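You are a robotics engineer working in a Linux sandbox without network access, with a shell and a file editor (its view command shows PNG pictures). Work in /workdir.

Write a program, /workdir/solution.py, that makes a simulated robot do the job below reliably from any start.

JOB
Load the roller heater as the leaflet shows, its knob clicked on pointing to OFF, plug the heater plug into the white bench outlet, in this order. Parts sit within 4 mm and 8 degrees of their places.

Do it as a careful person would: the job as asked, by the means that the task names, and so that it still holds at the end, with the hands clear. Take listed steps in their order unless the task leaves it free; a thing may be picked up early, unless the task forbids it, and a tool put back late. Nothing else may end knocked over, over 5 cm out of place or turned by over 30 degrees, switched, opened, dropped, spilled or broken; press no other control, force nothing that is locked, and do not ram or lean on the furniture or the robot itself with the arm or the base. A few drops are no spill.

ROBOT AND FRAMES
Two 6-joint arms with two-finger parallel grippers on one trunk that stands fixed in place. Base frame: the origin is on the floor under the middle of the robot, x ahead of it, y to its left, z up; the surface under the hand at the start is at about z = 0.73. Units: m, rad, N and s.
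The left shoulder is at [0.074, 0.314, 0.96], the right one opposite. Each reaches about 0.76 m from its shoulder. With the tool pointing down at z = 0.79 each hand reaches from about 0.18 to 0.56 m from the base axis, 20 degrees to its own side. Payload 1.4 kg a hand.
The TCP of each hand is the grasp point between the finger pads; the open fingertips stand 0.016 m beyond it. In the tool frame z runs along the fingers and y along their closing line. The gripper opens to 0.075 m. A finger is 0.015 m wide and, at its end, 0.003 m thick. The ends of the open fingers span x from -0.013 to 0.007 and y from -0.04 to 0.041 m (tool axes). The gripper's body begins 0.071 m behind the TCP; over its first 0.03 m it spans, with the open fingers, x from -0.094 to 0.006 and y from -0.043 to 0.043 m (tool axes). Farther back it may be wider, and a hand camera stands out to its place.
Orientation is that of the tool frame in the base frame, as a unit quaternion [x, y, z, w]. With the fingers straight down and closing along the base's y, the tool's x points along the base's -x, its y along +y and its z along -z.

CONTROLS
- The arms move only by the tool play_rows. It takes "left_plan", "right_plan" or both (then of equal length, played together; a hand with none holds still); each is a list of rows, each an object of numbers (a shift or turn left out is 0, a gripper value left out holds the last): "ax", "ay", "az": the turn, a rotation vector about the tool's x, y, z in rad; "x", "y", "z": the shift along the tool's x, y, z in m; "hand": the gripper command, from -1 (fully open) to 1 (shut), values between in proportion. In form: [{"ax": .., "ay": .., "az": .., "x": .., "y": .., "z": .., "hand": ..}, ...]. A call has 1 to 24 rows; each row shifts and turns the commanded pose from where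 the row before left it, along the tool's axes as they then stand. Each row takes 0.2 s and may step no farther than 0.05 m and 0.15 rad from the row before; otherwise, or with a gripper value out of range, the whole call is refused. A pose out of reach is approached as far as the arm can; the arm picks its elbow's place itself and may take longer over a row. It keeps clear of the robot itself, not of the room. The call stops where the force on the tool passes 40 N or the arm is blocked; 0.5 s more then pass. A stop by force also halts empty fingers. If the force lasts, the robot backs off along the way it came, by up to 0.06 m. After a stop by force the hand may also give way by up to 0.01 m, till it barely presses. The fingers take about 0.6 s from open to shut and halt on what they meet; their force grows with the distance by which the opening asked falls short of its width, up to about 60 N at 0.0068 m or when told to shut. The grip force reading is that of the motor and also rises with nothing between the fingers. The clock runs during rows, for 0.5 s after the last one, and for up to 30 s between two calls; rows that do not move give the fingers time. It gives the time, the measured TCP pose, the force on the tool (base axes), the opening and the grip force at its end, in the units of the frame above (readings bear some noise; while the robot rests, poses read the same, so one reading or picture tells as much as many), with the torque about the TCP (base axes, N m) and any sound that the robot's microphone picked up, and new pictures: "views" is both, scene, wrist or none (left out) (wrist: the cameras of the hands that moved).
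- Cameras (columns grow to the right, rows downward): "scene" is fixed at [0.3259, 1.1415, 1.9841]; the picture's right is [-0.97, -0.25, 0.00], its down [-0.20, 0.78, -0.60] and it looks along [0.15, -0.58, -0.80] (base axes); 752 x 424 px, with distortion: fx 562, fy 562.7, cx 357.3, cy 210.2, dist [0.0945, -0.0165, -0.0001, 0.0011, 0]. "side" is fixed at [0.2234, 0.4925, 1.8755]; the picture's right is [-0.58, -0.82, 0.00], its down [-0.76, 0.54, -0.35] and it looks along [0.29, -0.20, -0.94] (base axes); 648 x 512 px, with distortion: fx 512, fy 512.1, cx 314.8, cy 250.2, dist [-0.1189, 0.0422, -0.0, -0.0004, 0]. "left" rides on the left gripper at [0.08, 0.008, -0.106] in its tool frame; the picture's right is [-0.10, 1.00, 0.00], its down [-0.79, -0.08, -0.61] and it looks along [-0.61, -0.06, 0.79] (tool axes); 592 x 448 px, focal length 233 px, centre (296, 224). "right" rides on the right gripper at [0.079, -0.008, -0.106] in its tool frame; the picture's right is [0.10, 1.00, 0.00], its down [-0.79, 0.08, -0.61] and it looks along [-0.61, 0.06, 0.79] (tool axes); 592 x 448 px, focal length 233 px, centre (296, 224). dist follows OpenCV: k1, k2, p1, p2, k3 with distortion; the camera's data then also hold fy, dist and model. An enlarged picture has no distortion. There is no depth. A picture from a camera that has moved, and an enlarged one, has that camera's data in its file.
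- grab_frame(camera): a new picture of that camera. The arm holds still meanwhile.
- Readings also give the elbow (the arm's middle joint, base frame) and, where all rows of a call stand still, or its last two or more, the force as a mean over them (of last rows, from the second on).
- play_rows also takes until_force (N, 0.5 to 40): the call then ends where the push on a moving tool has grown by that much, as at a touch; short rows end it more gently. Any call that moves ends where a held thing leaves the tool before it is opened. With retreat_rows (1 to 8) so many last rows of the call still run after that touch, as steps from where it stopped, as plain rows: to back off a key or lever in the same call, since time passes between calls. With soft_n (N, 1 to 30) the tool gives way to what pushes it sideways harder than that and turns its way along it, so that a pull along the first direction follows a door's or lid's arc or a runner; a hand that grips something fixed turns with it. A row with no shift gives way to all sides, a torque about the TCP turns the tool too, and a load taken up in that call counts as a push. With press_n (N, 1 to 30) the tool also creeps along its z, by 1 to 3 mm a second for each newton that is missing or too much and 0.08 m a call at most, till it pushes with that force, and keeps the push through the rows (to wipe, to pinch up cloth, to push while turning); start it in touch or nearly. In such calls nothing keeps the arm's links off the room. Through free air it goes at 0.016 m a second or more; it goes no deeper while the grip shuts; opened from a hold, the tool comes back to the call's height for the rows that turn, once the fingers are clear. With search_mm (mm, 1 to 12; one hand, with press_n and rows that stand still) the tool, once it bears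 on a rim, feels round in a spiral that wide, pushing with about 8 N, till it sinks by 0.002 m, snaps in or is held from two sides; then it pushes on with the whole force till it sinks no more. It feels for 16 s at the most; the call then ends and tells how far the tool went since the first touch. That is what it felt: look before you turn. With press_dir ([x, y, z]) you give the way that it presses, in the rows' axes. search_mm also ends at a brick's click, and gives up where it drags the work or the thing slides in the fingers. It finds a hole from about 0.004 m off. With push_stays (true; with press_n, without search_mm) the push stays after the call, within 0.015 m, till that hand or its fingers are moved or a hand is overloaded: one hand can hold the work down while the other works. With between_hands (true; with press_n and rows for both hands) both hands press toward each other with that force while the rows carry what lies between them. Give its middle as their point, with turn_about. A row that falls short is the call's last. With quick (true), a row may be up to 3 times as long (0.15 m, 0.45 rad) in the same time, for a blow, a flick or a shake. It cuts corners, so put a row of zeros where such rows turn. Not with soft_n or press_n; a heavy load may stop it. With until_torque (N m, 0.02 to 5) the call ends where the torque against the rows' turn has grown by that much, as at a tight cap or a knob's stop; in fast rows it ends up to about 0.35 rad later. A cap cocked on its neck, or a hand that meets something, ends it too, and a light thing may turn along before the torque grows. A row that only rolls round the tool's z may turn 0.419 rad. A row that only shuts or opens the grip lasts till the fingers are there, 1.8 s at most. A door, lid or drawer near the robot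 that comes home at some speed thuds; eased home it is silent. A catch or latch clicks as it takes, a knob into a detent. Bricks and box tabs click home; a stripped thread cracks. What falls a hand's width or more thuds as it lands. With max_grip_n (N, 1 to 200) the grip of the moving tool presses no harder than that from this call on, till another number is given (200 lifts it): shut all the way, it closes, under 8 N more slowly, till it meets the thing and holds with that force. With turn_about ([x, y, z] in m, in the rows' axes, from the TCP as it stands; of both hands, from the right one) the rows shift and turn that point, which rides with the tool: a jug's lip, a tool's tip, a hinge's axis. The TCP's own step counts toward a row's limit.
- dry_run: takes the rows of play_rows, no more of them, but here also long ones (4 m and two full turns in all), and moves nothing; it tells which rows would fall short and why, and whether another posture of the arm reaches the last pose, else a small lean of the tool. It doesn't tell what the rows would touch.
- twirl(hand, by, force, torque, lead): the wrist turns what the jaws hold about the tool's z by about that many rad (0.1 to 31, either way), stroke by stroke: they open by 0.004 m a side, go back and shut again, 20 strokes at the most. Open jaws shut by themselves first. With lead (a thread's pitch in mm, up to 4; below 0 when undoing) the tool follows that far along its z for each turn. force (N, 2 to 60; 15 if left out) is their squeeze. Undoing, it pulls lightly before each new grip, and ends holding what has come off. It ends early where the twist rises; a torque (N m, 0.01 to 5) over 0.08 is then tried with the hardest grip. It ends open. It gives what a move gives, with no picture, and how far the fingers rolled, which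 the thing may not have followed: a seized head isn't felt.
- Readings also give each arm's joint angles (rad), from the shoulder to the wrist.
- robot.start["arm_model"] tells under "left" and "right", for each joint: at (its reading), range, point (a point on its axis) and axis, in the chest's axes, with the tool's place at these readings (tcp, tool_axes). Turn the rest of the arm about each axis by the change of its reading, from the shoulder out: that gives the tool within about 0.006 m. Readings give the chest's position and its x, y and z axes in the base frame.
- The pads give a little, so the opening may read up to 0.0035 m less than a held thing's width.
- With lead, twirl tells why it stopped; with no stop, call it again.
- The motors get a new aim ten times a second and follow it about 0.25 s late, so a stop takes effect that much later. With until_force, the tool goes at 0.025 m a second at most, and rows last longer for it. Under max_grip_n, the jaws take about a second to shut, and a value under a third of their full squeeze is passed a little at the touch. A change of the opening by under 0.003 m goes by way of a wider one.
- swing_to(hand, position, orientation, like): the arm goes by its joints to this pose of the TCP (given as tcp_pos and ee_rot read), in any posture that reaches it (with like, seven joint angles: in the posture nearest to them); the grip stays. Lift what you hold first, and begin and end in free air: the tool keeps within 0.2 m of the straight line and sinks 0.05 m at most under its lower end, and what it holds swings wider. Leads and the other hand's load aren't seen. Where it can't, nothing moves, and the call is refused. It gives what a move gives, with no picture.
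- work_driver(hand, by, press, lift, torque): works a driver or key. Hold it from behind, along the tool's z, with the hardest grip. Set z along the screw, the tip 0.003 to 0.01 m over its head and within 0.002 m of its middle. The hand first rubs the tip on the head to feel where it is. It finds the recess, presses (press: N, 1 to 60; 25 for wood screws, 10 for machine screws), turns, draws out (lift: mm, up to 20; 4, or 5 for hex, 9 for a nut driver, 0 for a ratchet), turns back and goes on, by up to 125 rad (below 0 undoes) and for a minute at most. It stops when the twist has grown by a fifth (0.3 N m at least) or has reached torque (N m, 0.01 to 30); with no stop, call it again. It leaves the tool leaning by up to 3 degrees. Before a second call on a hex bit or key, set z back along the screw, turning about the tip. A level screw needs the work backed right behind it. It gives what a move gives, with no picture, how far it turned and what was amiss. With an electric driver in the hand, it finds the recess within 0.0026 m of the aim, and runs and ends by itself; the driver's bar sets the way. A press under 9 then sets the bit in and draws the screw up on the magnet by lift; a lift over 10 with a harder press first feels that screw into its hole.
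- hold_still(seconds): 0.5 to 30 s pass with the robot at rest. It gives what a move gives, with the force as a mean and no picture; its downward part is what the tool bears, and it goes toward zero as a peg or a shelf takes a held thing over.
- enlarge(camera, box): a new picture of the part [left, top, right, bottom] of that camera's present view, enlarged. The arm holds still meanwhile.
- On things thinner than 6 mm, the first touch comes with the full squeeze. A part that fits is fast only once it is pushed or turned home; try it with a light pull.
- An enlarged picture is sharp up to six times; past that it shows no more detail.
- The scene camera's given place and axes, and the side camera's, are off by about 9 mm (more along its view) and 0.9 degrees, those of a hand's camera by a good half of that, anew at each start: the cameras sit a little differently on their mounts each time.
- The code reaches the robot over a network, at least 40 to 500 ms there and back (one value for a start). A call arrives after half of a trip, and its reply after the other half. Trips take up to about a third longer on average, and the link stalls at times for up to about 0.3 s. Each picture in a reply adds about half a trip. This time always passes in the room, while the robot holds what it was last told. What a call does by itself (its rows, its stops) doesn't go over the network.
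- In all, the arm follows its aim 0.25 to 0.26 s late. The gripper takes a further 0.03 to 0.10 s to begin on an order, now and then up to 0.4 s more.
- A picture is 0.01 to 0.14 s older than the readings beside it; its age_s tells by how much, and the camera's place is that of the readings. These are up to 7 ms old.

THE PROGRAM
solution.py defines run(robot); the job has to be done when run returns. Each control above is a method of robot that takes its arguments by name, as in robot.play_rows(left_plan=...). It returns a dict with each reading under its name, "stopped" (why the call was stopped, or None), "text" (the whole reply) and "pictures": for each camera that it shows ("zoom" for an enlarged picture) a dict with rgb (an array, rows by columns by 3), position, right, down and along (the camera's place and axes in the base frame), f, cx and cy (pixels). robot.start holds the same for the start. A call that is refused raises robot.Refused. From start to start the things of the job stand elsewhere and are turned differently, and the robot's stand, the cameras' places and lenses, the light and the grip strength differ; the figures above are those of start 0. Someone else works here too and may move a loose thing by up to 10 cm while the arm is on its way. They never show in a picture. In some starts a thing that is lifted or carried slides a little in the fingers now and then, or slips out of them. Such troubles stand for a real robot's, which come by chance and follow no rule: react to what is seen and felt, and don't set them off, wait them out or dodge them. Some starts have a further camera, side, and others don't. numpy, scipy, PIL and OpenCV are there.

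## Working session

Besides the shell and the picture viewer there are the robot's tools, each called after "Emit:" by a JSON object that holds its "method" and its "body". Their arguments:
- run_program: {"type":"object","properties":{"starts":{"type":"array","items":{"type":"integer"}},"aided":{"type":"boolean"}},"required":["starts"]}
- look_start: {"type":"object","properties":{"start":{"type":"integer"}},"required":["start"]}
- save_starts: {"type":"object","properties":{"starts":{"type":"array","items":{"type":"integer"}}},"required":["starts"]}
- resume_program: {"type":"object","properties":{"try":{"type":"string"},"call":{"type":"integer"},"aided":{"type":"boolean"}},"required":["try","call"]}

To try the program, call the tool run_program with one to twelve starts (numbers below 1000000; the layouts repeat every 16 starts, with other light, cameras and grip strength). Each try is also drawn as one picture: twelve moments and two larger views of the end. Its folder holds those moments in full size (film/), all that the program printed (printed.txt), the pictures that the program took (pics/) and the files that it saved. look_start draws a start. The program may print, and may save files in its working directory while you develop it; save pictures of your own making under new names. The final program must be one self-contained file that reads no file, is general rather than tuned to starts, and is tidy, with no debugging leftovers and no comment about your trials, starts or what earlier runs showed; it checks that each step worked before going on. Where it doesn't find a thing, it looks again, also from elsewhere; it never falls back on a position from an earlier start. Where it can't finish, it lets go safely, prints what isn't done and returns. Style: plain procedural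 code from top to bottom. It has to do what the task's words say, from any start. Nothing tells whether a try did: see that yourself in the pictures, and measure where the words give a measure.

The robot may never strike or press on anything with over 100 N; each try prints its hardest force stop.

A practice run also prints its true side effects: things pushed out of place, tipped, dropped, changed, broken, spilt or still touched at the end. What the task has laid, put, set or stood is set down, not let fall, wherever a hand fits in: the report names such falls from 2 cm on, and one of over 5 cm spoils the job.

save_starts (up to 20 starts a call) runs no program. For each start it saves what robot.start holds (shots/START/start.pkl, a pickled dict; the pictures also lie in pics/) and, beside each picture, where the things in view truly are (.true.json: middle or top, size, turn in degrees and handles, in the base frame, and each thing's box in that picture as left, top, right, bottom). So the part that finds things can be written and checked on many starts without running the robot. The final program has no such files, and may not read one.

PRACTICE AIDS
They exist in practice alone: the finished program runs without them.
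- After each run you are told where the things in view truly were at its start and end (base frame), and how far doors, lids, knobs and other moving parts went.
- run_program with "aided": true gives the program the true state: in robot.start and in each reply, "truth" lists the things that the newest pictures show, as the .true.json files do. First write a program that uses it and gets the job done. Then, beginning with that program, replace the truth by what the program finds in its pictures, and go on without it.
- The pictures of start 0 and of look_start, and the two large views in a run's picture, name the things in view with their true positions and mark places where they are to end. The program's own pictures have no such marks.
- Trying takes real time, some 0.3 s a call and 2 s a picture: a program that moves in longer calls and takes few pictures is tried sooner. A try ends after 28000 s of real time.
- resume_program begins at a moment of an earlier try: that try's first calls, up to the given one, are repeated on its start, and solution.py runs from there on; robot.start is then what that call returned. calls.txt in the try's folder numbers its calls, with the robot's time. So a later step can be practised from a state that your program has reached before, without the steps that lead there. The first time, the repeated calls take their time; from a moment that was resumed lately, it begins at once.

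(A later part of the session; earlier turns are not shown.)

```bash
cd /workdir; cat src/40_calib.py src/42_find.py src/44_things.py
```

```text
# ---------------------------------------------------------------- calibration
# An arm's errors: six joint offsets, six joint compliances, the shift and turn of its camera on the mount,
# and the height and the two tilts of the trunk, which both arms share.

USUAL_ERRORS = np.array([0, 3, 8, 12, 0, 8] + [0, 1, 1.55, 7.5, 12.5, 0] + [0] * 6 + [-3.5, 0, -16]) / 1000
ERROR_SPREAD = np.array([28, 14, 16, 45, 32, 40] + [0.1, 0.5, 0.7, 2, 2.5, 1] + [4, 4, 7.5] + [7] * 3 + [2, 5, 5]) / 1000
HEATER_SPREAD = np.array([0.05, 0.05, 0.001, 1e-5, 1e-5, 0.1])
SIGHTING_NOISE = np.diag([0.0004] * 3 + [0.001] * 3) ** 2


def fingertips_in(view, gap):
    """Pixels of the two fingertips, seen against a bright background, or None."""
    grey = view["image"].mean(2)
    tips = carried(view["tool"], [(FINGERTIP[0], sign * (gap / 2 + FINGERTIP[1]), FINGERTIP[2]) for sign in (-1, 1)])
    span = int(0.13 * view["f"])
    found = []
    for column, row in project(view, tips).astype(int):
        patch = grey[max(row - span, 0):row + span, max(column - span, 0):column + span]
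        dark, bright = np.percentile(patch, (5, 60))
        _, labels, stats, _ = cv2.connectedComponentsWithStats((patch < (dark + bright) / 2).astype(np.uint8))
        if bright < dark + 25 or not labels[-1].any():
            return None
        finger = np.bincount(labels[-1][labels[-1] > 0]).argmax()
        top = stats[finger, cv2.CC_STAT_TOP]
        if top < 3 or (labels[top:top + 4] == finger).sum() > 0.16 * view["f"]:
            return None
        middle = np.nonzero(labels[top:top + 4] == finger)[1].mean()
        above, below = patch[top - 1:top + 1, int(round(middle))]
        fraction = np.clip((above - (dark + bright) / 2) / max(above - below, 1), 0, 1)
        found.append((middle + max(column - span, 0), top - 1 + fraction + max(row - span, 0)))
    return carried(inverse(view["tool"]), tips), (np.array(found) - view["centre"]) / view["f"]


def calibration_misses(hand, errors, heater):
    """Weighted differences between what the hand's camera has seen and what these errors would show it."""
    arm = ARMS[hand]
    mount = camera_mount(hand, errors)
    misses = [(errors - USUAL_ERRORS) / ERROR_SPREAD]
    for tips, directions in arm["fingertips"]:
        local = carried(inverse(mount), tips)
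        misses.append((local[:, :2] / local[:, 2:] - directions).ravel() / 0.001)
    if arm["sightings"]:
        reads, cameras, seen, weights = (np.array(part) for part in zip(*arm["sightings"]))
        expected = cameras @ inverse(true_pose(hand, reads, errors) @ mount) @ heater
        misses.append((weights @ change_to(expected, seen)[:, :, None]).ravel())
    return np.concatenate(misses)


def adjust_calibration(rounds=3):
    """Least squares for both arms' errors and the heater's pose, over all that has been seen so far."""
    step = 1e-4
    columns = {"left": np.r_[6:24, 42:45], "right": np.r_[24:45]}
    for done in range(rounds):
        heater = WORLD["heater"]
        normal, pull = np.diag(np.arange(45) < 6).astype(float), np.zeros(45)
        pull[2] = (BENCH_Z - heater[2, 3]) / HEATER_SPREAD[2]
        for hand, arm in ARMS.items():
            errors, sighted = arm["errors"], 6 * len(arm["sightings"])
            misses = calibration_misses(hand, errors, heater)
            slopes = np.zeros((len(misses), 45))
            for k, change in enumerate(np.diag(HEATER_SPREAD) * step):
                slopes[:, k] = (calibration_misses(hand, errors, nudged(heater, change)) - misses) / step
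            for k, change in zip(columns[hand], np.diag(ERROR_SPREAD) * step):
                slopes[:, k] = (calibration_misses(hand, errors + change, heater) - misses) / step
            trust = np.ones(len(misses))
            if sighted and done:
                trust[-sighted:] = np.repeat(1 / (1 + (misses[-sighted:].reshape(-1, 6) ** 2).mean(1) / 4), 6)
            normal += slopes.T @ (slopes * trust[:, None])
            pull -= slopes.T @ (misses * trust)
        change = np.linalg.solve(normal, pull)
        WORLD["heater"] = nudged(heater, change[:6] * HEATER_SPREAD)
        for hand, arm in ARMS.items():
            arm["errors"] = arm["errors"] + change[columns[hand]] * ERROR_SPREAD


def heater_roughly(view):
    """The heater's pose by its dark plate in a white surround, or None."""
    cell = 0.004
    grid = level_grid((0.25, -0.3), (0.95, 0.9), BENCH_Z + PLATE_Z, cell)
    colours, seen = laid_flat(view, grid)
    tint = np.log(colours + 2) - np.log(bench_colour(view) + 2)
    not_bench = tint[..., 0] - tint[..., 1] > 0.15
    white, dark = seen & not_bench & (tint[..., 1] > 0.15), seen & not_bench & (tint[..., 1] < -0.1)
    a, b = np.meshgrid(*[np.arange(-55, 56) * cell] * 2, indexing="ij")
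    best, best_score = None, 0.8
    for yaw in np.arange(-45, 46, 3) * DEGREE:
        x, y = a * np.cos(yaw) + b * np.sin(yaw), b * np.cos(yaw) - a * np.sin(yaw)
        plate = (np.abs(x) < PLATE_X) & (np.abs(y) < PLATE_Y)
        rim = (np.abs(x) < BODY_X) & (y > BODY_Y[0]) & (y < BODY_Y[1]) & ~plate
        score = averaged(dark - 0.5 * white, plate / plate.sum()) + averaged(white - 1.0 * dark, rim / rim.sum())
        if score.max() > best_score:
            place = grid[np.unravel_index(score.argmax(), score.shape)]
            best, best_score = pose_at(place - PLATE_Z * UP, yaw * UP), score.max()
    return best


def sight_heater(view, coarse=False, posts=()):
    """Fit the heater in a picture and keep the result for the calibration. Gives its pose as seen, or None."""
    pose = WORLD["heater"]
    if coarse:
        pose = swung_onto_edges(view, heater_edges, pose, 2 * int(0.07 * view["f"]), np.arange(-8, 9, 4) * DEGREE)
    spread = [0.02] * 3 + [0.06] * 3 if coarse else [0.004] * 3 + [0.015] * 3
    reaches = (10, 8, 5, 3, 2, 1.5) if coarse else (5, 3, 2, 1.5)
    pose, share, information = fit_edges([view], heater_edges, pose, spread, reaches, posts)
    note("sight", view["hand"], coarse, share, change_to(pose, WORLD["heater"]) * 1e3)  #DBG
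    if share < 0.6:
        return None
    weight = np.linalg.cholesky(inverse(inverse(information) + SIGHTING_NOISE)).T
    ARMS[view["hand"]]["sightings"].append((view["read"], view["pose"], pose, weight))
    return pose


def bench_colour(view):
    """The colour of the green bench in this camera, kept from the last picture that showed enough of it."""
    colours, seen = laid_flat(view, level_grid((0.3, -0.3), (0.8, 0.8), BENCH_Z, 0.008))
    green = colours[seen & (colours[..., 1] > 1.12 * colours[..., 0]) & (colours[..., 1] > 0.8 * colours[..., 2])]
    if len(green) > 150:
        ARMS[view["hand"]]["bench colour"] = np.median(green, 0)
    return ARMS[view["hand"]]["bench colour"]


# ---------------------------------------------------------------- finding the loose things

def colours_of(view):
    """Masks of the colours in a picture, judged against the bench's, and its brightness."""
    if "colours" not in view:
        logs = np.log(view["image"] + 2) - np.log(bench_colour(view) + 2).astype(np.float32)
        red, blue, light = logs[..., 0] - logs[..., 1], logs[..., 2] - logs[..., 1], logs[..., 1]
        grey = (red > 0.13) & (red < 0.6) & (blue > -0.2) & (blue < 0.28)
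        masks = {"large": (red > 0.38) & (blue > 0.28) & (blue > 0.58 * red),
                 "medium": (red > 0.55) & (blue > 0.1) & (blue < 0.58 * red),
                 "small": (red < 0.2) & (blue > 0.18), "bench": (np.abs(red) < 0.13) & (np.abs(blue) < 0.1),
                 "white": grey & (light > 0.1), "black": grey & (light < -0.25) | (light < -0.9) & (blue < 0.3),
                 "light": light, "seen": view["mask"] == 0}
        view["colours"] = {name: mask.astype(np.float32) for name, mask in masks.items()}
    return view["colours"]


def flat_colours(view, grid, *names):
    pixels = project(view, grid).astype(np.float32)
    return [sample(colours_of(view)[name], pixels, outside=0) for name in names]


def bench_grid(view, height, cell, reach=0.42):
    """A level grid over the part of the bench that is near the camera."""
    eye = view["pose"][:2, 3]
    return level_grid(np.maximum(eye - reach, (0.18, -0.45)), np.minimum(eye + reach, (0.92, 0.92)),
                      BENCH_Z + height, cell)


def well_seen(view, points, fineness=1.7):
    """Which points the camera sees from near enough and steeply enough to tell what stands there."""
    sight = points - view["pose"][:3, 3]
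    distance = np.linalg.norm(sight, axis=-1)
    return (distance < 0.45) & (-sight[..., 2] > fineness * distance ** 2) & (-sight[..., 2] > 0.2 * distance)


def patches_in(mask, grid):
    """The rectangles round the patches of a mask on a grid: middle, long side as a vector, and short side."""
    cell, found = grid[1, 0, 0] - grid[0, 0, 0], []
    for outline in cv2.findContours(mask.astype(np.uint8), cv2.RETR_EXTERNAL, cv2.CHAIN_APPROX_NONE)[0]:
        corners = cv2.boxPoints(cv2.minAreaRect(outline))[:, ::-1] * cell + grid[0, 0, :2]
        short, long = sorted(np.diff(corners[:3], axis=0), key=np.linalg.norm)
        found.append((corners.mean(0), long, np.linalg.norm(short)))
    return found


def standing_rollers(view):
    """Kinds and rough poses of rollers, by the white dot in a coloured top."""
    cell = 0.002
    grid = bench_grid(view, ROUND["large"][1], cell)
    light, seen, *masks = flat_colours(view, grid, "light", "seen", *ROWS)
    dot = averaged(light, disc(0.003, cell)) - averaged(light, disc(0.01, cell, 0.006))
    dot = np.clip(dot / 0.3, 0, 1) + 0.1 * dot
    dot *= (averaged(seen, disc(0.01, cell)) > 0.9) & well_seen(view, grid)
    scores = np.array([dot * averaged(mask, disc(ROUND[kind][0] - 0.002, cell, 0.0065))
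                       for kind, mask in zip(ROWS, masks)])
    return [(list(ROWS)[scores[:, i, j].argmax()], pose_at((*grid[i, j, :2], BENCH_Z)))
            for i, j in peaks(scores.max(0), 0.4, 0.02 / cell)]


def fallen_rollers(view):
    """Rough poses of rollers that lie on the bench, where an end is in sight to tell the top by its white dot."""
    cell, eye = 0.002, view["pose"][:3, 3]
    found = []
    for kind in ROWS:
        radius, height = ROUND[kind]
        grid = bench_grid(view, radius, cell)
        mask = (flat_colours(view, grid, kind)[0] > 0.5) & well_seen(view, grid)
        mask[mask] = ~behind_posts(grid[mask], eye, [(x, y, wide + 0.003, foot, top) for x, y, wide, foot, top in posts()])
        for middle, long, short in patches_in(mask, grid):
            if not (height - 0.008 < np.linalg.norm(long) < height + 2.5 * radius and 1.5 * radius < short < 3.3 * radius):
                continue
            long = long * np.sign(long @ (eye[:2] - middle))
            place = pose_at((*middle, BENCH_Z), np.arctan2(-long[1], -long[0]) * UP)
            pose = fit_on_bench(view, kind, place @ resting_poses(kind)[1], 0.006)[0]
            end = carried(pose, height * UP)
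            if unit(eye - end) @ pose[:3, 2] > 0.25:
                dot, rim = (np.median(flat_colours(view, carried(pose, ring(height * UP, size, 12)[:, :3]), "light"))
                            for size in (0.0015, radius - 0.003))
                found.append((kind, pose if dot > rim + 0.35 else pose @ pose_at(height * UP, (np.pi, 0, 0))))
    return found


def standing_pots(view):
    """Rough poses of the pot, by its round white label."""
    cell = 0.002
    grid = bench_grid(view, ROUND["pot"][1], cell)
    white, seen = flat_colours(view, grid, "white", "seen")
    score = averaged(white, disc(0.016, cell)) - 1.5 * averaged(white, disc(0.024, cell, 0.018))
    score *= (averaged(seen, disc(0.022, cell)) > 0.95) & well_seen(view, grid)
    return [("pot", pose_at((*grid[cell][:2], BENCH_Z))) for cell in peaks(score, 0.45, 0.03 / cell)]


def pointer_yaw(view, pose):
    """Where the white line on the top of a knob points, and how much brighter than the rest of it it is."""
    angles, radii = np.meshgrid(np.arange(0, 360, 3) * DEGREE, np.linspace(0.005, 0.0115, 5), indexing="ij")
    points = np.stack([radii * np.cos(angles), radii * np.sin(angles), 0 * radii + ROUND["knob"][1]], -1)
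    light = flat_colours(view, carried(pose, points.reshape(-1, 3)), "light")[0].reshape(radii.shape).mean(1)
    light = sum(np.roll(light, k) for k in range(-2, 3)) / 5
    return angles[light.argmax(), 0], light.max() - np.median(light)


def dark_lumps(view, height, radius):
    """Places on the bench where something black of this size stands."""
    cell = 0.002
    grid = bench_grid(view, height, cell)
    top, seen = flat_colours(view, grid, "black", "seen")
    lump = np.minimum(top, flat_colours(view, grid - (height - 0.002) * UP, "black")[0])
    score = averaged(top + lump, disc(radius, cell)) / 2 - 1.5 * averaged(lump, disc(radius + 0.014, cell, radius + 0.006))
    score *= (averaged(seen, disc(radius + 0.008, cell)) > 0.95) & well_seen(view, grid)
    return [pose_at((*grid[cell][:2], BENCH_Z)) for cell in peaks(score, 0.45, 0.03 / cell)]


def standing_knobs(view):
    found = []
    for pose in dark_lumps(view, ROUND["knob"][1], 0.014):
        yaw, contrast = pointer_yaw(view, pose)
        if contrast > 0.4:
            found.append(("knob", pose @ pose_at(turn=yaw * UP)))
    return found


def lying_plugs(view):
    """Rough poses of the plug, round pin up, by its black body between the cord and the bright pins."""
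    found = []
    for lump in dark_lumps(view, 2 * PLUG[0], 0.012):
        trials = np.array([lump @ pose_at(turn=yaw * UP) @ resting_poses("plug")[0] for yaw in np.arange(0, 360, 5) * DEGREE])
        cord = [(0, 0, 2 * PLUG[2] + z) for z in np.linspace(0.004, 0.02, 5)]
        pins = [(*pin, -z) for pin in [ROUND_PIN] + BLADES for z in np.linspace(0.003, 0.015, 4)]
        black = flat_colours(view, carried(trials, cord), "black")[0].mean(1)
        metal = 1 - sum(flat_colours(view, carried(trials, pins), "black", "bench")).mean(1)
        found.append(("plug", trials[(black + 2 * metal).argmax()]))
    return found


def covers(view):
    """Rough poses of the cover, by its pink handle."""
    grid = bench_grid(view, HANDLE_Z, 0.002, 0.5)
    pink = (flat_colours(view, grid, "medium")[0] > 0.5) & well_seen(view, grid, 1.0)
    return [("cover", pose_at((*middle, BENCH_Z), np.arctan2(-long[0], long[1]) * UP))
            for middle, long, short in patches_in(pink, grid) if 0.06 < np.linalg.norm(long) < 0.125 and 0.01 < short < 0.07]


def outlets(view):
    """Rough poses of the outlet, by three dark holes in a white plate."""
    cell = 0.001
    rough = bench_grid(view, OUTLET_Z, 0.004)
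    white = averaged(flat_colours(view, rough, "white")[0], disc(0.036, 0.004)) * well_seen(view, rough)
    found = []
    for middle in [rough[place] for place in peaks(white, 0.8, 15)[:6]]:
        grid = level_grid(middle - 0.04, middle + 0.04, middle[2], cell)
        light = flat_colours(view, grid, "light")[0]
        dark = np.clip(averaged(light, disc(0.005, cell, 0.0035)) - averaged(light, disc(0.0015, cell)), -1, 0.5)
        trials = [pose_at(turn=yaw * UP) for yaw in np.arange(0, 360, 6) * DEGREE]
        scores = np.array([np.min([np.roll(dark, -np.round(carried(trial, (*hole, 0))[:2] / cell).astype(int), (0, 1))
                                   for hole in [ROUND_PIN] + BLADES], 0)[15:-15, 15:-15] for trial in trials])
        for k in np.argsort(-scores.max((1, 2)))[:1]:
            if scores[k].max() > 0.05:
                place = grid[15:, 15:][np.unravel_index(scores[k].argmax(), scores[k].shape)]
                found += [("outlet", shifted(trials[(k + third * 20) % 60], place)) for third in range(3)]
    return found


def posts(but=None):
    """The upright round things, as far as they hide others."""
    return [(*thing["pose"][:2, 3], ROUND[thing["kind"]][0], thing["pose"][2, 3],
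             thing["pose"][2, 3] + ROUND[thing["kind"]][1])
            for thing in WORLD["things"] if thing is not but and thing["kind"] in ROUND and upright(thing["pose"])
            and thing["state"] != "held"]


def fit_thing(view, kind, pose, spread, search=0.004, but=None, axes=AXES, enough=0.75):
    """Fit a thing's edges from a pose that is off by about search. Gives the pose and the share of edges met."""
    return fit_or_seek(view, model_of(kind), pose, spread, search, posts(but), axes, enough)


# ---------------------------------------------------------------- the list of things
# A thing has a kind, a pose, a state ("loose", "held" or "placed") and the quality of its last sighting.

def blocks_of(thing):
    kind, pose = thing["kind"], thing["pose"]
    if kind == "cover":
        return [block(pose, COVER[0], COVER[1], 0, pose[2, 3] + 2 * COVER[2]),
                block(pose, HANDLE[0], HANDLE[1], 0, pose[2, 3] + HANDLE_Z + HANDLE[2])]
    if kind == "outlet":
        return [block(pose, 0, 0, OUTLET_BASE, pose[2, 3] - 0.008), block(pose, OUTLET_PLATE, OUTLET_PLATE, 0, pose[2, 3])]
    radius, (low, high) = girth_of(kind), carried(pose, [(0, 0, z) for z in span_of(kind)])
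    axis = pose_at((low + high) / 2, np.arctan2(*(high - low)[1::-1]) * UP)
    top = max(low[2], high[2]) + radius * np.hypot(*pose[:2, 2])
    cord = [block(axis, 0.03, 0, 0.006, BENCH_Z + 0.016, (0.06, 0))] if kind == "plug" and not upright(pose) else []
    return [block(axis, np.hypot(*(high - low)[:2]) / 2, 0, radius, top)] + cord


def girth_of(kind):
    return ROUND[kind][0] if kind in ROUND else {"plug": PLUG[0] + 0.002, "cover": COVER[0], "outlet": OUTLET_BASE}[kind]


def span_of(kind):
    return (0, ROUND[kind][1]) if kind in ROUND else {"plug": (-PIN_LENGTH, 2 * PLUG[2]), "cover": (0, 2 * HANDLE_Z),
                                                     "outlet": (0, 0)}[kind]


def points_of(kind):
    """Points on the outside of a thing, in its frame."""
    if kind == "cover":
        x, y, z = combinations(np.linspace(-1, 1, 11), np.linspace(-1, 1, 15), (0, 2))
        return (np.c_[x, y, z] * COVER)[np.maximum(np.abs(x), np.abs(y)) > 0.99]
    return np.vstack([ring([0, 0, z], girth_of(kind), 10)[:, :3] for z in np.linspace(*span_of(kind), 3)])


def middle_of(thing):
    return carried(thing["pose"], (0, 0, sum(span_of(thing["kind"])) / 2))


def things_of(kind, *states):
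    return [thing for thing in WORLD["things"] if thing["kind"] == kind and (not states or thing["state"] in states)]


def forget(thing):
    WORLD["things"] = [kept for kept in WORLD["things"] if kept is not thing]
    WORLD["lost"] = middle_of(thing)


def note_fall(hand):
    """The hand's load has slipped out: it has to be found again, and so has all that it may have knocked."""
    place = tool_of(hand)[:3, 3]
    for thing in WORLD["things"]:
        near = np.linalg.norm((middle_of(thing) - place)[:2]) < 0.15
        if thing is ARMS[hand]["load"] or near and thing["state"] == "loose" and thing["kind"] in ROUND:
            forget(thing)
    WORLD["lost"], ARMS[hand]["load"] = place, None


def fit_on_bench(view, kind, pose, search=0.004, but=None):
    """Fit a thing that rests on the bench as it does in this pose."""
    turn = 1e-4 if upright(pose) and (kind in ROWS or kind == "pot") else 0.2
    return fit_thing(view, kind, pose, [search, search, 0.002, 0.005, 0.005, turn], search, but, enough=0)


def notice(view, detectors=(standing_rollers, standing_pots, standing_knobs, lying_plugs, covers, outlets)):
    """Bring the list of things up to date by a picture."""
    sightings = []
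    for detect in detectors:
        for kind, pose in detect(view):
            if distances(pose[None, :3, 3] * [1, 1, 0] + (BENCH_Z + 0.03) * UP, heater_blocks())[0] < 0:
                continue
            thing = {"kind": kind, "pose": pose, "state": "loose"}
            known = next((old for old in WORLD["things"] if overlap(old, thing)), None)
            thing["pose"], share = fit_on_bench(view, kind, pose, 0.012 if kind == "cover" else 0.004, known)
            thing["quality"] = share / np.linalg.norm(middle_of(thing) - view["pose"][:3, 3]) ** 0.5
            if share > 0.55:
                sightings.append(thing)
    for old in WORLD["things"]:
        old["missed"] = old.get("missed", 0) + bool(well_seen(view, middle_of(old)) & in_sight(view, middle_of(old)))
    for new in sorted(sightings, key=lambda thing: thing["quality"]):
        rivals = [old for old in WORLD["things"] if overlap(old, new)]
        same = [old for old in rivals if old["kind"] == new["kind"]]
        if any(old["state"] != "loose" for old in rivals):
            continue
        if same:
            moved = np.linalg.norm(middle_of(new) - middle_of(same[0])) > 0.01
            same[0].update(new if moved or new["quality"] > same[0]["quality"] else {}, missed=0)
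        elif all(new["quality"] > old["quality"] or old["missed"] > 1 for old in rivals):
            WORLD["things"] = [old for old in WORLD["things"] if not overlap(old, new)] + [dict(new, missed=0)]
    for kind, count in COUNTS.items():
        while len(things_of(kind)) > count:
            forget(max(things_of(kind, "loose"), key=lambda thing: (thing["missed"], -thing["quality"])))


def overlap(one, two):
    apart = np.linalg.norm((middle_of(one) - middle_of(two))[:2])
    return "held" not in (one["state"], two["state"]) and apart < 0.8 * (girth_of(one["kind"]) + girth_of(two["kind"]))


def missing():
    return [kind for kind, count in COUNTS.items() if len(things_of(kind)) < count]
```

```bash
cd /workdir; cat src/45_survey.py src/55_plan.py src/60_handle.py
```

```text
def viewpoint(hand, target, swing, slant, distance, roll=0.0):
    """A tool pose in reach whose camera sees the target above the fingers, by slant off straight down.

    Swing turns the line of sight away from the one that leads out from the shoulder.
    """
    heading = azimuth(hand, target) + swing
    for more in np.arange(0, 50, 4) * DEGREE:
        sight = tool_pose((0, 0, 0), heading, slant + max(more - 12 * DEGREE, 0))[:3, 2]
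        pose = tool_pose((0, 0, 0), heading, slant + more - 18 * DEGREE, roll)
        for extra in (0, 0.03, 0.06):
            trial = shifted(pose, target - (distance + extra) * sight - carried(pose, ARMS[hand]["mount"][:3, 3]))
            if joint_room(hand, trial) > 0.04 and clearance(trial, hand_points(hand, OPEN_GAP), obstacles()) > 0.022:
                return trial
    return None


def look_from(robot, hand, target, swing, slant, distance, roll=0.0, radius=None):
    """Take the hand to a viewpoint and give its picture, or None."""
    pose = viewpoint(hand, np.asarray(target, float), swing * DEGREE, slant * DEGREE, distance, roll * DEGREE)
    if pose is None or not park(robot, other(hand)) or not travel(robot, hand, pose):
        return None
    return look(robot, hand, target if radius else None, radius)


def calibrate_fingers(robot, hand):
    """Find the fingertips against the wall, which tells how the camera sits on its mount."""
    side = 1 if hand == "left" else -1
    for heading, pitch in ((-15, 70), (0, 62), (-35, 75), (25, 66), (0, 85)):
        goal = tool_pose((0.48, 0.2 * side, 1.05), heading * side * DEGREE, pitch * DEGREE)
        if travel(robot, hand, goal, OPEN_GAP):
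            tips = fingertips_in(look(robot, hand, tool_of(hand)[:3, 3], 0.06), ARMS[hand]["gap"])
            if tips is not None:
                ARMS[hand]["fingertips"].append(tips)
                adjust_calibration(2)
                return True
    return False


def find_heater(robot):
    """Look over the bench with the left hand till the heater is found."""
    for x, y, slant in ((0.55, 0.3, 30), (0.55, 0.1, 35), (0.55, 0.5, 35), (0.65, 0.3, 45), (0.4, 0.3, 20)):
        view = look_from(robot, "left", (x, y, BENCH_Z), 0, slant, 0.38)
        rough = None if view is None else heater_roughly(view)
        if rough is not None:
            WORLD["heater"] = rough
            if sight_heater(view, coarse=True) is not None:
                adjust_calibration()
                return True
    return False


def calibrate_arm(robot, hand, looks, needed):
    """Look at the heater from several sides and solve for the arm's errors. Gives the pictures."""
    views, unused = [], []
    sightings = ARMS[hand]["sightings"]
    for swing, slant, distance, roll in looks:
        if len(sightings) >= needed:
            break
        middle = carried(WORLD["heater"], (0, -0.03, PLATE_Z))
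        view = look_from(robot, hand, middle, swing, slant, distance, roll, 0.14 if hand == "right" else None)
        if view is None:
            continue
        views.append(view)
        if (len(sightings) < 3 or sight_heater(view) is None) and sight_heater(view, coarse=True) is None:
            unused.append(view)
            continue
        adjust_calibration(2)
        unused = [old for old in unused if sight_heater(recalibrated(old), coarse=True) is None]
    adjust_calibration(2)
    return views


HEATER_LOOKS = {"left": [(25, 30, 0.3, 0), (50, 35, 0.26, -10), (20, 55, 0.24, 25), (0, 25, 0.22, 0),
                         (-20, 55, 0.24, -25), (-50, 35, 0.26, 10), (-20, 35, 0.42, -20), (0, 65, 0.3, 0),
                         (30, 45, 0.34, 15), (-30, 45, 0.3, 0), (0, 40, 0.28, 20)],
                "right": [(0, 45, 0.42, 0), (25, 50, 0.36, 10), (0, 62, 0.32, 30), (-25, 55, 0.36, -15),
                          (10, 70, 0.42, 0), (-12, 48, 0.38, 15), (15, 58, 0.34, -20), (0, 52, 0.3, 0)]}
BENCH_LOOKS = {"left": [(0.64, 0.68, 40), (0.44, 0.62, 15), (0.38, 0.33, 8), (0.72, 0.3, 40), (0.7, 0.1, 45),
                        (0.38, 0.08, 10)],
               "right": [(0.33, 0.02, 10), (0.55, 0.0, 30), (0.62, -0.17, 30), (0.4, -0.18, 8)]}


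def survey(robot):
    """Calibrate both arms and find everything on the bench. Tells whether that worked."""
    if not (park(robot, "left") and calibrate_fingers(robot, "right") and park(robot, "right")
            and calibrate_fingers(robot, "left") and find_heater(robot)):
        return False
    views = []
    for hand in ARMS:
        views += calibrate_arm(robot, hand, HEATER_LOOKS[hand], 9 if hand == "left" else 5)
        views += [look_from(robot, hand, (x, y, BENCH_Z + 0.03), 0, slant, 0.33) for x, y, slant in BENCH_LOOKS[hand]]
    for view in filter(None, views):
        notice(recalibrated(view))
    dump("survey", views=views)  #DBG
    if min(len(arm["sightings"]) for arm in ARMS.values()) < 3:
        return False
    WORLD["lost"] = None
    search(robot)
    dump("world")  #DBG
    return True


def search(robot):
    """Look for what is missing: first near where it was lost, then all over the bench from several sides."""
    looks = [(hand, (x, y), swing, slant + more) for swing, more in ((25, 5), (-25, 5), (0, -8))
             for hand in ARMS for x, y, slant in BENCH_LOOKS[hand][::-1]]
    near = WORLD["lost"]
    if near is not None:
        looks = [("left" if near[1] > -0.05 else "right", near[:2], swing, 25) for swing in (0, 40, -40)] + looks
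    for hand, place, swing, slant in looks:
        if not missing():
            break
        note("search", missing(), hand, place, swing)  #DBG
        WORLD["unexplored"] = UNEXPLORED
        view = look_from(robot, hand, (*place, BENCH_Z + 0.03), swing, slant, 0.3)
        if view is not None:
            notice(view)
            if missing():
                notice(view, [fallen_rollers])
            dump("search", view=view)  #DBG
    WORLD.update(unexplored=[], lost=None)
    return not missing()


# ---------------------------------------------------------------- choosing grasps
# A table of grasps gives for each: the tool's pose in the thing's frame as it closes ("tool") and once the pads
# have turned the thing square to them ("hold"), the width gripped, the fingers' gap before that, and a dislike.

LEAVING_SLACK = 0.006    # how much wider than a thing the fingers open to let it go


def symmetries_of(kind):
    """Turns about its own axis that leave a thing as good as before."""
    count = 36 if kind in ROWS or kind == "pot" else 2 if kind == "cover" else 1
    return tool_pose((0, 0, 0), np.arange(count) * 2 * np.pi / count, np.pi)


def grasp_table(contact, heading, pitch, roll, beyond, width, dislike, slack=0.014):
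    """Grasps that meet the thing at a point of contact, which lies by beyond past the TCP."""
    heading, pitch, roll = (angle * DEGREE for angle in np.broadcast_arrays(heading, pitch, roll))
    skew = np.abs(roll) < 1
    tool = tool_pose(contact, heading, pitch, roll)
    hold = tool_pose(contact, heading, np.where(skew, np.arctan2(np.sin(pitch) * np.cos(roll), np.cos(pitch)), pitch),
                     roll * ~skew)
    back = -np.reshape(beyond, (-1, 1))
    return {"tool": shifted(tool, back * tool[:, :3, 2]), "hold": shifted(hold, back * hold[:, :3, 2]),
            "width": width + 0 * pitch, "gap": np.minimum(width + slack + 0 * pitch, OPEN_GAP), "dislike": dislike}


def over_floor(floor, pitch, beyond):
    """The height of the point of contact at which the fingertips end at this floor."""
    return floor + (FINGERTIP[2] - beyond) * np.cos(pitch * DEGREE) + FINGERTIP[0] * np.sin(pitch * DEGREE)


def usual_grasps(kind):
    if kind == "cover":
        way, pitch, beyond = combinations((0, 1, 2), np.arange(12, 77, 4), (0.008, 0.011))
        contact = np.c_[0 * way, -0.02 * (way > 1), over_floor(2 * COVER[2] + 0.0035, pitch, beyond)]
        return grasp_table(contact, 90 * (way > 0), pitch, 0, beyond, np.where(way > 0, 2 * HANDLE[0], 2 * HANDLE[1]),
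                           ((pitch - 36) / 16) ** 2 + 100 * beyond + way / 4)
    if kind == "plug":
        heading, lean, beyond, slack = combinations((0, 90, 180, 270), np.arange(25, 56, 5), (0.008, 0.012), (0.014, 0.008))
        return grasp_table((0, 0, 0.0105), heading, 90 + lean, 0, beyond, np.where(heading % 180, 2 * PLUG[0], 2 * PLUG[1]),
                           np.abs(lean - 45) / 20 + 100 * (beyond - 0.008) + 150 * (0.014 - slack), slack)
    radius, height = ROUND[kind]
    if kind == "knob":
        heading, pitch = combinations(np.arange(0, 360, 10), np.arange(0, 56, 5))
        return grasp_table(np.outer(over_floor(0.0045, pitch, 0.009), UP), heading, pitch, 0, 0.009, 2 * radius,
                           np.abs(pitch - 20) / 30)
    pitch, beyond, down = combinations(np.arange(10, 71, 4), (0, 0.005, 0.01), (0.012, 0.006))
    return grasp_table(np.outer(height - down, UP), 0, pitch, 0, beyond, 2 * radius,
                       np.abs(pitch - 34) / 40 + 150 * beyond + 150 * (0.012 - down))


def all_grasps(kind, pose):
    """The usual grasps and more: skew ones for a thing that stands far off, and all round one that has fallen."""
    tables = [usual_grasps(kind)]
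    if kind == "plug":
        heading, pitch, roll = combinations((0, 90, 180, 270), np.arange(45, 136, 15), (0, 180))
        width = np.where(heading % 180, 2 * PLUG[0], 2 * PLUG[1])
        tables.append(grasp_table((0, 0, PLUG[2]), heading, pitch, roll, 0.01, width, 1 + 0 * pitch))
    elif kind in ROWS and upright(pose):
        radius, height = ROUND[kind]
        heading, pitch, roll, down = combinations((0, 5), np.arange(50, 79, 4), (-35, -25, -15, 15, 25, 35), (0.012, 0.018))
        tables.append(grasp_table(np.outer(height - down, UP), heading, pitch, roll, 0.009, 2 * radius, np.abs(roll) / 15))
    elif kind in ROUND and not upright(pose):
        radius, height = ROUND[kind]
        pitch, roll, beyond = combinations(np.r_[36:64:4, 70:141:10], (0, 180), (0.006, 0.011))
        contact = np.outer(height * np.where(pitch < 65, 0.7, 0.5), UP)
        tables.append(grasp_table(contact, 0, pitch, roll, beyond, 2 * radius, 100 * beyond))
        roll, beyond = combinations((-90, 90), (0.006, 0.011))
        tables.append(grasp_table((0, 0, height / 2), 0, 90, roll, beyond, height, 1 + 100 * beyond))
    return {name: np.concatenate([table[name] for table in tables]) for name in tables[0]}


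def rating(hand, tools, gap, blocks, lift=0.008):
    """How good tool poses are for coming down to them from lift above: zero at best, minus infinity at worst."""
    result = np.full(tools.shape[:-2], -np.inf)
    tools = tools.reshape(-1, 4, 4)
    joints = true_joints(hand, shifted(tools, lift * UP))
    index = np.flatnonzero(((joints > JOINT_LOW - 0.1) & (joints < JOINT_HIGH + 0.1)).all(1) & (tools[:, 2, 2] < -0.15))
    room = np.minimum(joint_room(hand, tools[index]), joint_room(hand, shifted(tools[index], lift * UP)))
    index, room = index[room > 0], room[room > 0]
    if len(index):
        local = hand_points(hand, gap)
        points, tips = carried(tools[index], local), local[:, 2] > -0.015
        away = distances(points, blocks)
        touching = away.min(1) < 0.0015
        away[:, tips] = distances(points[:, tips] + 0.01 * UP, blocks)
        cost = (3 * np.log1p(np.exp(-away / 0.003).sum(1)) + 2 * np.exp(-room / 0.1)
                + 2 * np.exp(-(STRAIGHT_ELBOW - joints[index, 2]) ** 2 / 0.15) + 0.3 * (joints[index, 4:] ** 2).sum(1))
        result.flat[index] = np.where(touching, -np.inf, -cost)
    return result


def lift_for(kind, pose):
    """From how high above a pose a thing has to come straight down to it."""
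    return ENTRY[kind] + 0.016 if upright(pose) and pose[2, 3] > BENCH_Z + 0.015 else 0.008


def ratings_at(hand, thing, pose, grasps, gaps):
    """These grasps of a thing at a pose, in each of its symmetric turns, with their ratings."""
    kind = thing["kind"]
    tools = pose @ symmetries_of(kind)[None] @ grasps[:, None]
    blocks = obstacles(but=thing) + (blocks_of(dict(thing, pose=pose))[:1] if kind == "cover" else [])
    rated = np.full(tools.shape[:2], -np.inf)
    for gap in np.unique(gaps):
        rated[gaps == gap] = rating(hand, tools[gaps == gap], min(gap, OPEN_GAP), blocks, lift_for(kind, pose))
    return tools, rated


def takings(hand, thing, start, table):
    """Those grasps of a table that can take a thing at start, each with its best tool pose and its rating."""
    tools, rated = ratings_at(hand, thing, start, table["tool"], table["gap"])
    table = dict(table, tool=tools[np.arange(len(tools)), rated.argmax(1)], rating=rated.max(1) - table["dislike"])
    return {name: column[np.isfinite(table["rating"])] for name, column in table.items()}


def best_of(hand, thing, table, goal):
    """The row of these takings that serves best to put the thing at its goal, if it has one."""
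    total = table["rating"]
    if not len(total):
        return {"rating": -np.inf}
    if goal is not None:
        total = total + ratings_at(hand, thing, goal, table["hold"], table["width"] + LEAVING_SLACK)[1].max(1)
    return dict({name: column[total.argmax()] for name, column in table.items()}, rating=total.max())


def best_grasp(hand, thing, start, goal=None):
    """The grasp that serves best to take a thing from start to goal. The plug has no goal when it is to be passed on."""
    kind = thing["kind"]
    best = best_of(hand, thing, takings(hand, thing, start, usual_grasps(kind)), goal)
    if best["rating"] > -3 or kind == "plug" and goal is None:
        return best
    return max(best, best_of(hand, thing, takings(hand, thing, start, all_grasps(kind, start)), goal),
               key=lambda grasp: grasp["rating"])


# ---------------------------------------------------------------- taking and putting

GRIP_FORCE = 35
HOVER_Z = BENCH_Z + 0.1


def aligned(kind, pose, like):
    """Of a thing's symmetric poses, the one nearest to another."""
    poses = pose @ symmetries_of(kind)
    return poses[np.linalg.norm(change_to(poses, like), axis=1).argmin()]


def hover_over(hand, tool, rise=0.045):
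    return raised(hand, tool, max(tool[2, 3] + rise, HOVER_Z))


def approach(robot, hand, thing, goal):
    """Hover over a thing and see where exactly it is. Gives the grasp that serves for its goal, or None."""
    kind = thing["kind"]
    for _ in range(4):
        planned = thing["pose"]
        grasp = best_grasp(hand, thing, planned, goal)
        note("approach", hand, kind, planned[:3, 3] * 1e3, grasp["rating"], np.arccos(-grasp.get("tool", AXES)[2, 2]) / DEGREE)  #DBG
        if (np.isinf(grasp["rating"]) or not park(robot, other(hand))
                or not travel(robot, hand, hover_over(hand, grasp["tool"]), grasp["gap"])):
            break
        view = look(robot, hand)
        thing["quality"] = 0.0
        notice(view)
        pose, share = fit_on_bench(view, kind, thing["pose"], but=thing)
        dump("hover", view=view, pose=pose, kind=kind)  #DBG
        note("hover", share, (pose - planned)[:3, 3] * 1e3)  #DBG
        if share < 0.5 or not any(thing is known for known in WORLD["things"]):
            forget(thing)
            break
        thing["pose"] = aligned(kind, pose, planned)
        grasp["tool"] = thing["pose"] @ inverse(planned) @ grasp["tool"]
        if (np.linalg.norm((pose - planned)[:3, 3]) < 0.012
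                and np.isfinite(rating(hand, grasp["tool"][None], grasp["gap"], obstacles(but=thing))[0])):
            return grasp
    return None


def take(robot, hand, thing, goal=None):
    """Pick a thing up so that it can be put at its goal. Tells whether the hand holds it."""
    grasp = approach(robot, hand, thing, goal)
    if grasp is None:
        return False
    tool, tight = grasp["tool"], grasp["gap"] - grasp["width"] < 0.01
    ready = settle(robot, hand, shifted(tool, 0.025 * UP), 0.001) if tight else move(robot, hand, hover_over(hand, tool, 0.03))
    if ready and settle(robot, hand, tool, 0.001 if tight else 0.002):
        held = grip(robot, hand, GRIP_FORCE)
        note("grip", held * 1e3, grasp["width"] * 1e3, change_to(tool_of(hand), tool) * 1e3)  #DBG
        if abs(held - grasp["width"] + 0.001) < 0.004:
            missed = carried(inverse(tool_of(hand)), tool[:3, 3]) * [1, 0, 1]
            thing.update(state="held", offset=shifted(inverse(grasp["hold"]), missed), width=held)
            ARMS[hand]["load"] = thing
            return True
        set_gap(robot, hand, grasp["gap"])
    move(robot, hand, hover_over(hand, tool))
    return False


def look_at_load(robot, hand, radius=None, around=None):
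    """See how the held thing sits in the fingers. Gives the picture, or None if the thing isn't there."""
    thing = ARMS[hand]["load"]
    if thing is None:
        return None
    if radius and around is None:
        around = middle_of(dict(thing, pose=tool_of(hand) @ thing["offset"]))
    view = look(robot, hand, around if radius else None, radius)
    pose, share = fit_thing(view, thing["kind"], view["tool"] @ thing["offset"],
                            [0.004, 0.002, 0.004, 0.03, 0.08, 0.03], 0.005, thing, view["tool"][:3, :3])
    dump("load", view=view, pose=pose, kind=thing["kind"])  #DBG
    note("load", share, change_to(inverse(view["tool"]) @ pose, thing["offset"]) * 1e3, ARMS[hand]["gap"] * 1e3)  #DBG
    if share < (0.3 if thing["kind"] == "cover" else 0.5):
        return None
    thing.update(pose=pose, offset=inverse(view["tool"]) @ pose)
    return view


def heater_in(view):
    """The heater's pose as this picture shows it, in which the arm's errors of the moment cancel, or None."""
    pose, share = fit_or_seek(view, heater_edges, WORLD["heater"], [0.003] * 3 + [0.005] * 3, 0.004, posts(), enough=0.65)
    note("heater", share, change_to(pose, WORLD["heater"]) * 1e3)  #DBG
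    return pose if share > 0.35 else WORLD["heater"]


def tool_for(hand, goal):
    """The best tool pose that has the held thing at a goal, or None."""
    thing = ARMS[hand]["load"]
    if thing is None:
        return None
    tools = goal @ symmetries_of(thing["kind"]) @ inverse(thing["offset"])
    rated = rating(hand, tools, min(ARMS[hand]["gap"] + LEAVING_SLACK, OPEN_GAP), obstacles(),
                   lift_for(thing["kind"], goal))
    note("tool_for", rated.max())  #DBG
    return tools[rated.argmax()] if np.isfinite(rated.max()) else None


def let_go(robot, hand, pose, slack=LEAVING_SLACK):
    """Open the fingers on the held thing, which then rests at this pose, and lift the hand off it."""
    arm = ARMS[hand]
    if arm["load"] is not None:
        arm["load"].update(pose=pose, state="loose", quality=0.0, missed=0)
        arm["load"] = None
    play(robot, hand, [arm["command"]] * 2, arm["gap"] + slack + 0.002)
    move(robot, hand, hover_over(hand, tool_of(hand)))


def set_down(robot, hand, spot):
    """Put the held thing on a free spot of the bench. Tells whether it is there."""
    thing = ARMS[hand]["load"]
    for rise in (0.07, None):
        tool = tool_for(hand, spot)
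        if tool is None or rise and not (travel(robot, hand, hover_over(hand, tool, rise)) and look_at_load(robot, hand)):
            return False
    spot = tool @ thing["offset"]
    if not (travel(robot, hand, hover_over(hand, tool, 0.07)) and settle(robot, hand, shifted(tool, 0.01 * UP), 0.004)):
        return False
    move(robot, hand, shifted(tool, -0.003 * UP), 0.04)
    note("set down", change_to(tool_of(hand), tool) * 1e3, ARMS[hand]["force"])  #DBG
    let_go(robot, hand, spot)
    return True


def slide_down(robot, hand, tool, entry):
    """Lower the load to a pose. Tells whether it went in, rather than coming to rest on an edge."""
    for height in (entry - 0.014, -0.001):
        move(robot, hand, shifted(tool, height * UP), 0.05)
        note("lower", height, change_to(tool_of(hand), tool) * 1e3, ARMS[hand]["force"])  #DBG
        short = (tool_of(hand) - tool)[2, 3] - height
        if short > 0.009:
            return False
    if short > 0.003:
        move(robot, hand, shifted(tool, -(short + 0.001) * UP), 0.05)
    return True


def click_in(robot, hand, tool, force):
    """Press the load down into a close fit, feeling round for it. Tells whether it went in and is fast."""
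    heard = press_down(robot, hand, force, 4, search_mm=4)["text"]
    note("felt", change_to(tool_of(hand), tool) * 1e3, ARMS[hand]["force"])  #DBG
    if (tool_of(hand) - tool)[2, 3] > 0.005:
        return False
    if "snap" not in heard:
        heard = press_down(robot, hand, force + 10, 12)["text"]
        note("pressed", change_to(tool_of(hand), tool) * 1e3, ARMS[hand]["force"])  #DBG
    before = tool_of(hand)  #DBG
    for rise in (0.004, 0.008, 0.012):  #DBG
        move(robot, hand, shifted(before, rise * UP), 0.03)  #DBG
        note("pull", rise, change_to(tool_of(hand), tool) * 1e3, ARMS[hand]["force"])  #DBG
    move(robot, hand, before, 0.03)  #DBG
    press_down(robot, hand, force, 12)  #DBG
    note("again", change_to(tool_of(hand), tool) * 1e3, ARMS[hand]["force"])  #DBG
    return True


def put_on_heater(robot, hand, seat):
    """Lower the held thing onto its seat on the heater. Tells whether it sits there."""
    thing = ARMS[hand]["load"]
    kind, goal = thing["kind"], WORLD["heater"] @ seat
    above = lift_for(kind, goal) * UP
    for _ in range(4):
        tool = tool_for(hand, goal)
        if tool is None or not travel(robot, hand, shifted(tool, above)):
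            return False
        seat = inverse(WORLD["heater"]) @ aligned(kind, goal, tool @ thing["offset"])
        view = look_at_load(robot, hand, None if kind == "cover" else 0.08, goal[:3, 3] + above)
        if view is None:
            return False
        tool = heater_in(view) @ seat @ inverse(thing["offset"])
        if not settle(robot, hand, shifted(tool, (ENTRY[kind] + 0.005) * UP)) or ARMS[hand]["load"] is None:
            continue
        if click_in(robot, hand, tool, 15) if kind == "knob" else slide_down(robot, hand, tool, ENTRY[kind]):
            let_go(robot, hand, WORLD["heater"] @ seat, 0.012 if kind in ("knob", "cover") else LEAVING_SLACK)
            return sits(robot, hand, thing, seat)
        move(robot, hand, shifted(tool, above))
    return False


def sits(robot, hand, thing, seat):
    """Look whether a thing sits on its seat, if need be from other sides too, and if so mark it as placed."""
    kind = thing["kind"]
    middle, radius = middle_of(dict(thing, pose=WORLD["heater"] @ seat)), 0.3 if kind == "cover" else 0.09
    for swing in (None, 25, -25):
        view = look(robot, hand, middle, radius) if swing is None else look_from(robot, hand, middle, swing, 40, 0.22, 0, radius)
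        if view is None:
            continue
        goal = heater_in(view) @ seat
        pose, share = fit_thing(view, kind, goal, [0.002, 0.002, 0.004, 0.03, 0.03, 0.1], 0.004, thing)
        dump("sits", view=view, pose=pose, kind=kind)  #DBG
        note("sits", share, change_to(pose, goal) * 1e3)  #DBG
        miss = change_to(aligned(kind, pose, goal), goal)
        if share > 0.5 and np.linalg.norm(miss[:3]) < 0.0032 and np.linalg.norm(miss[3:]) < 6 * DEGREE:
            thing["state"] = "placed"
            return True
        if share > 0.5:
            thing["pose"] = pose
    return False
```

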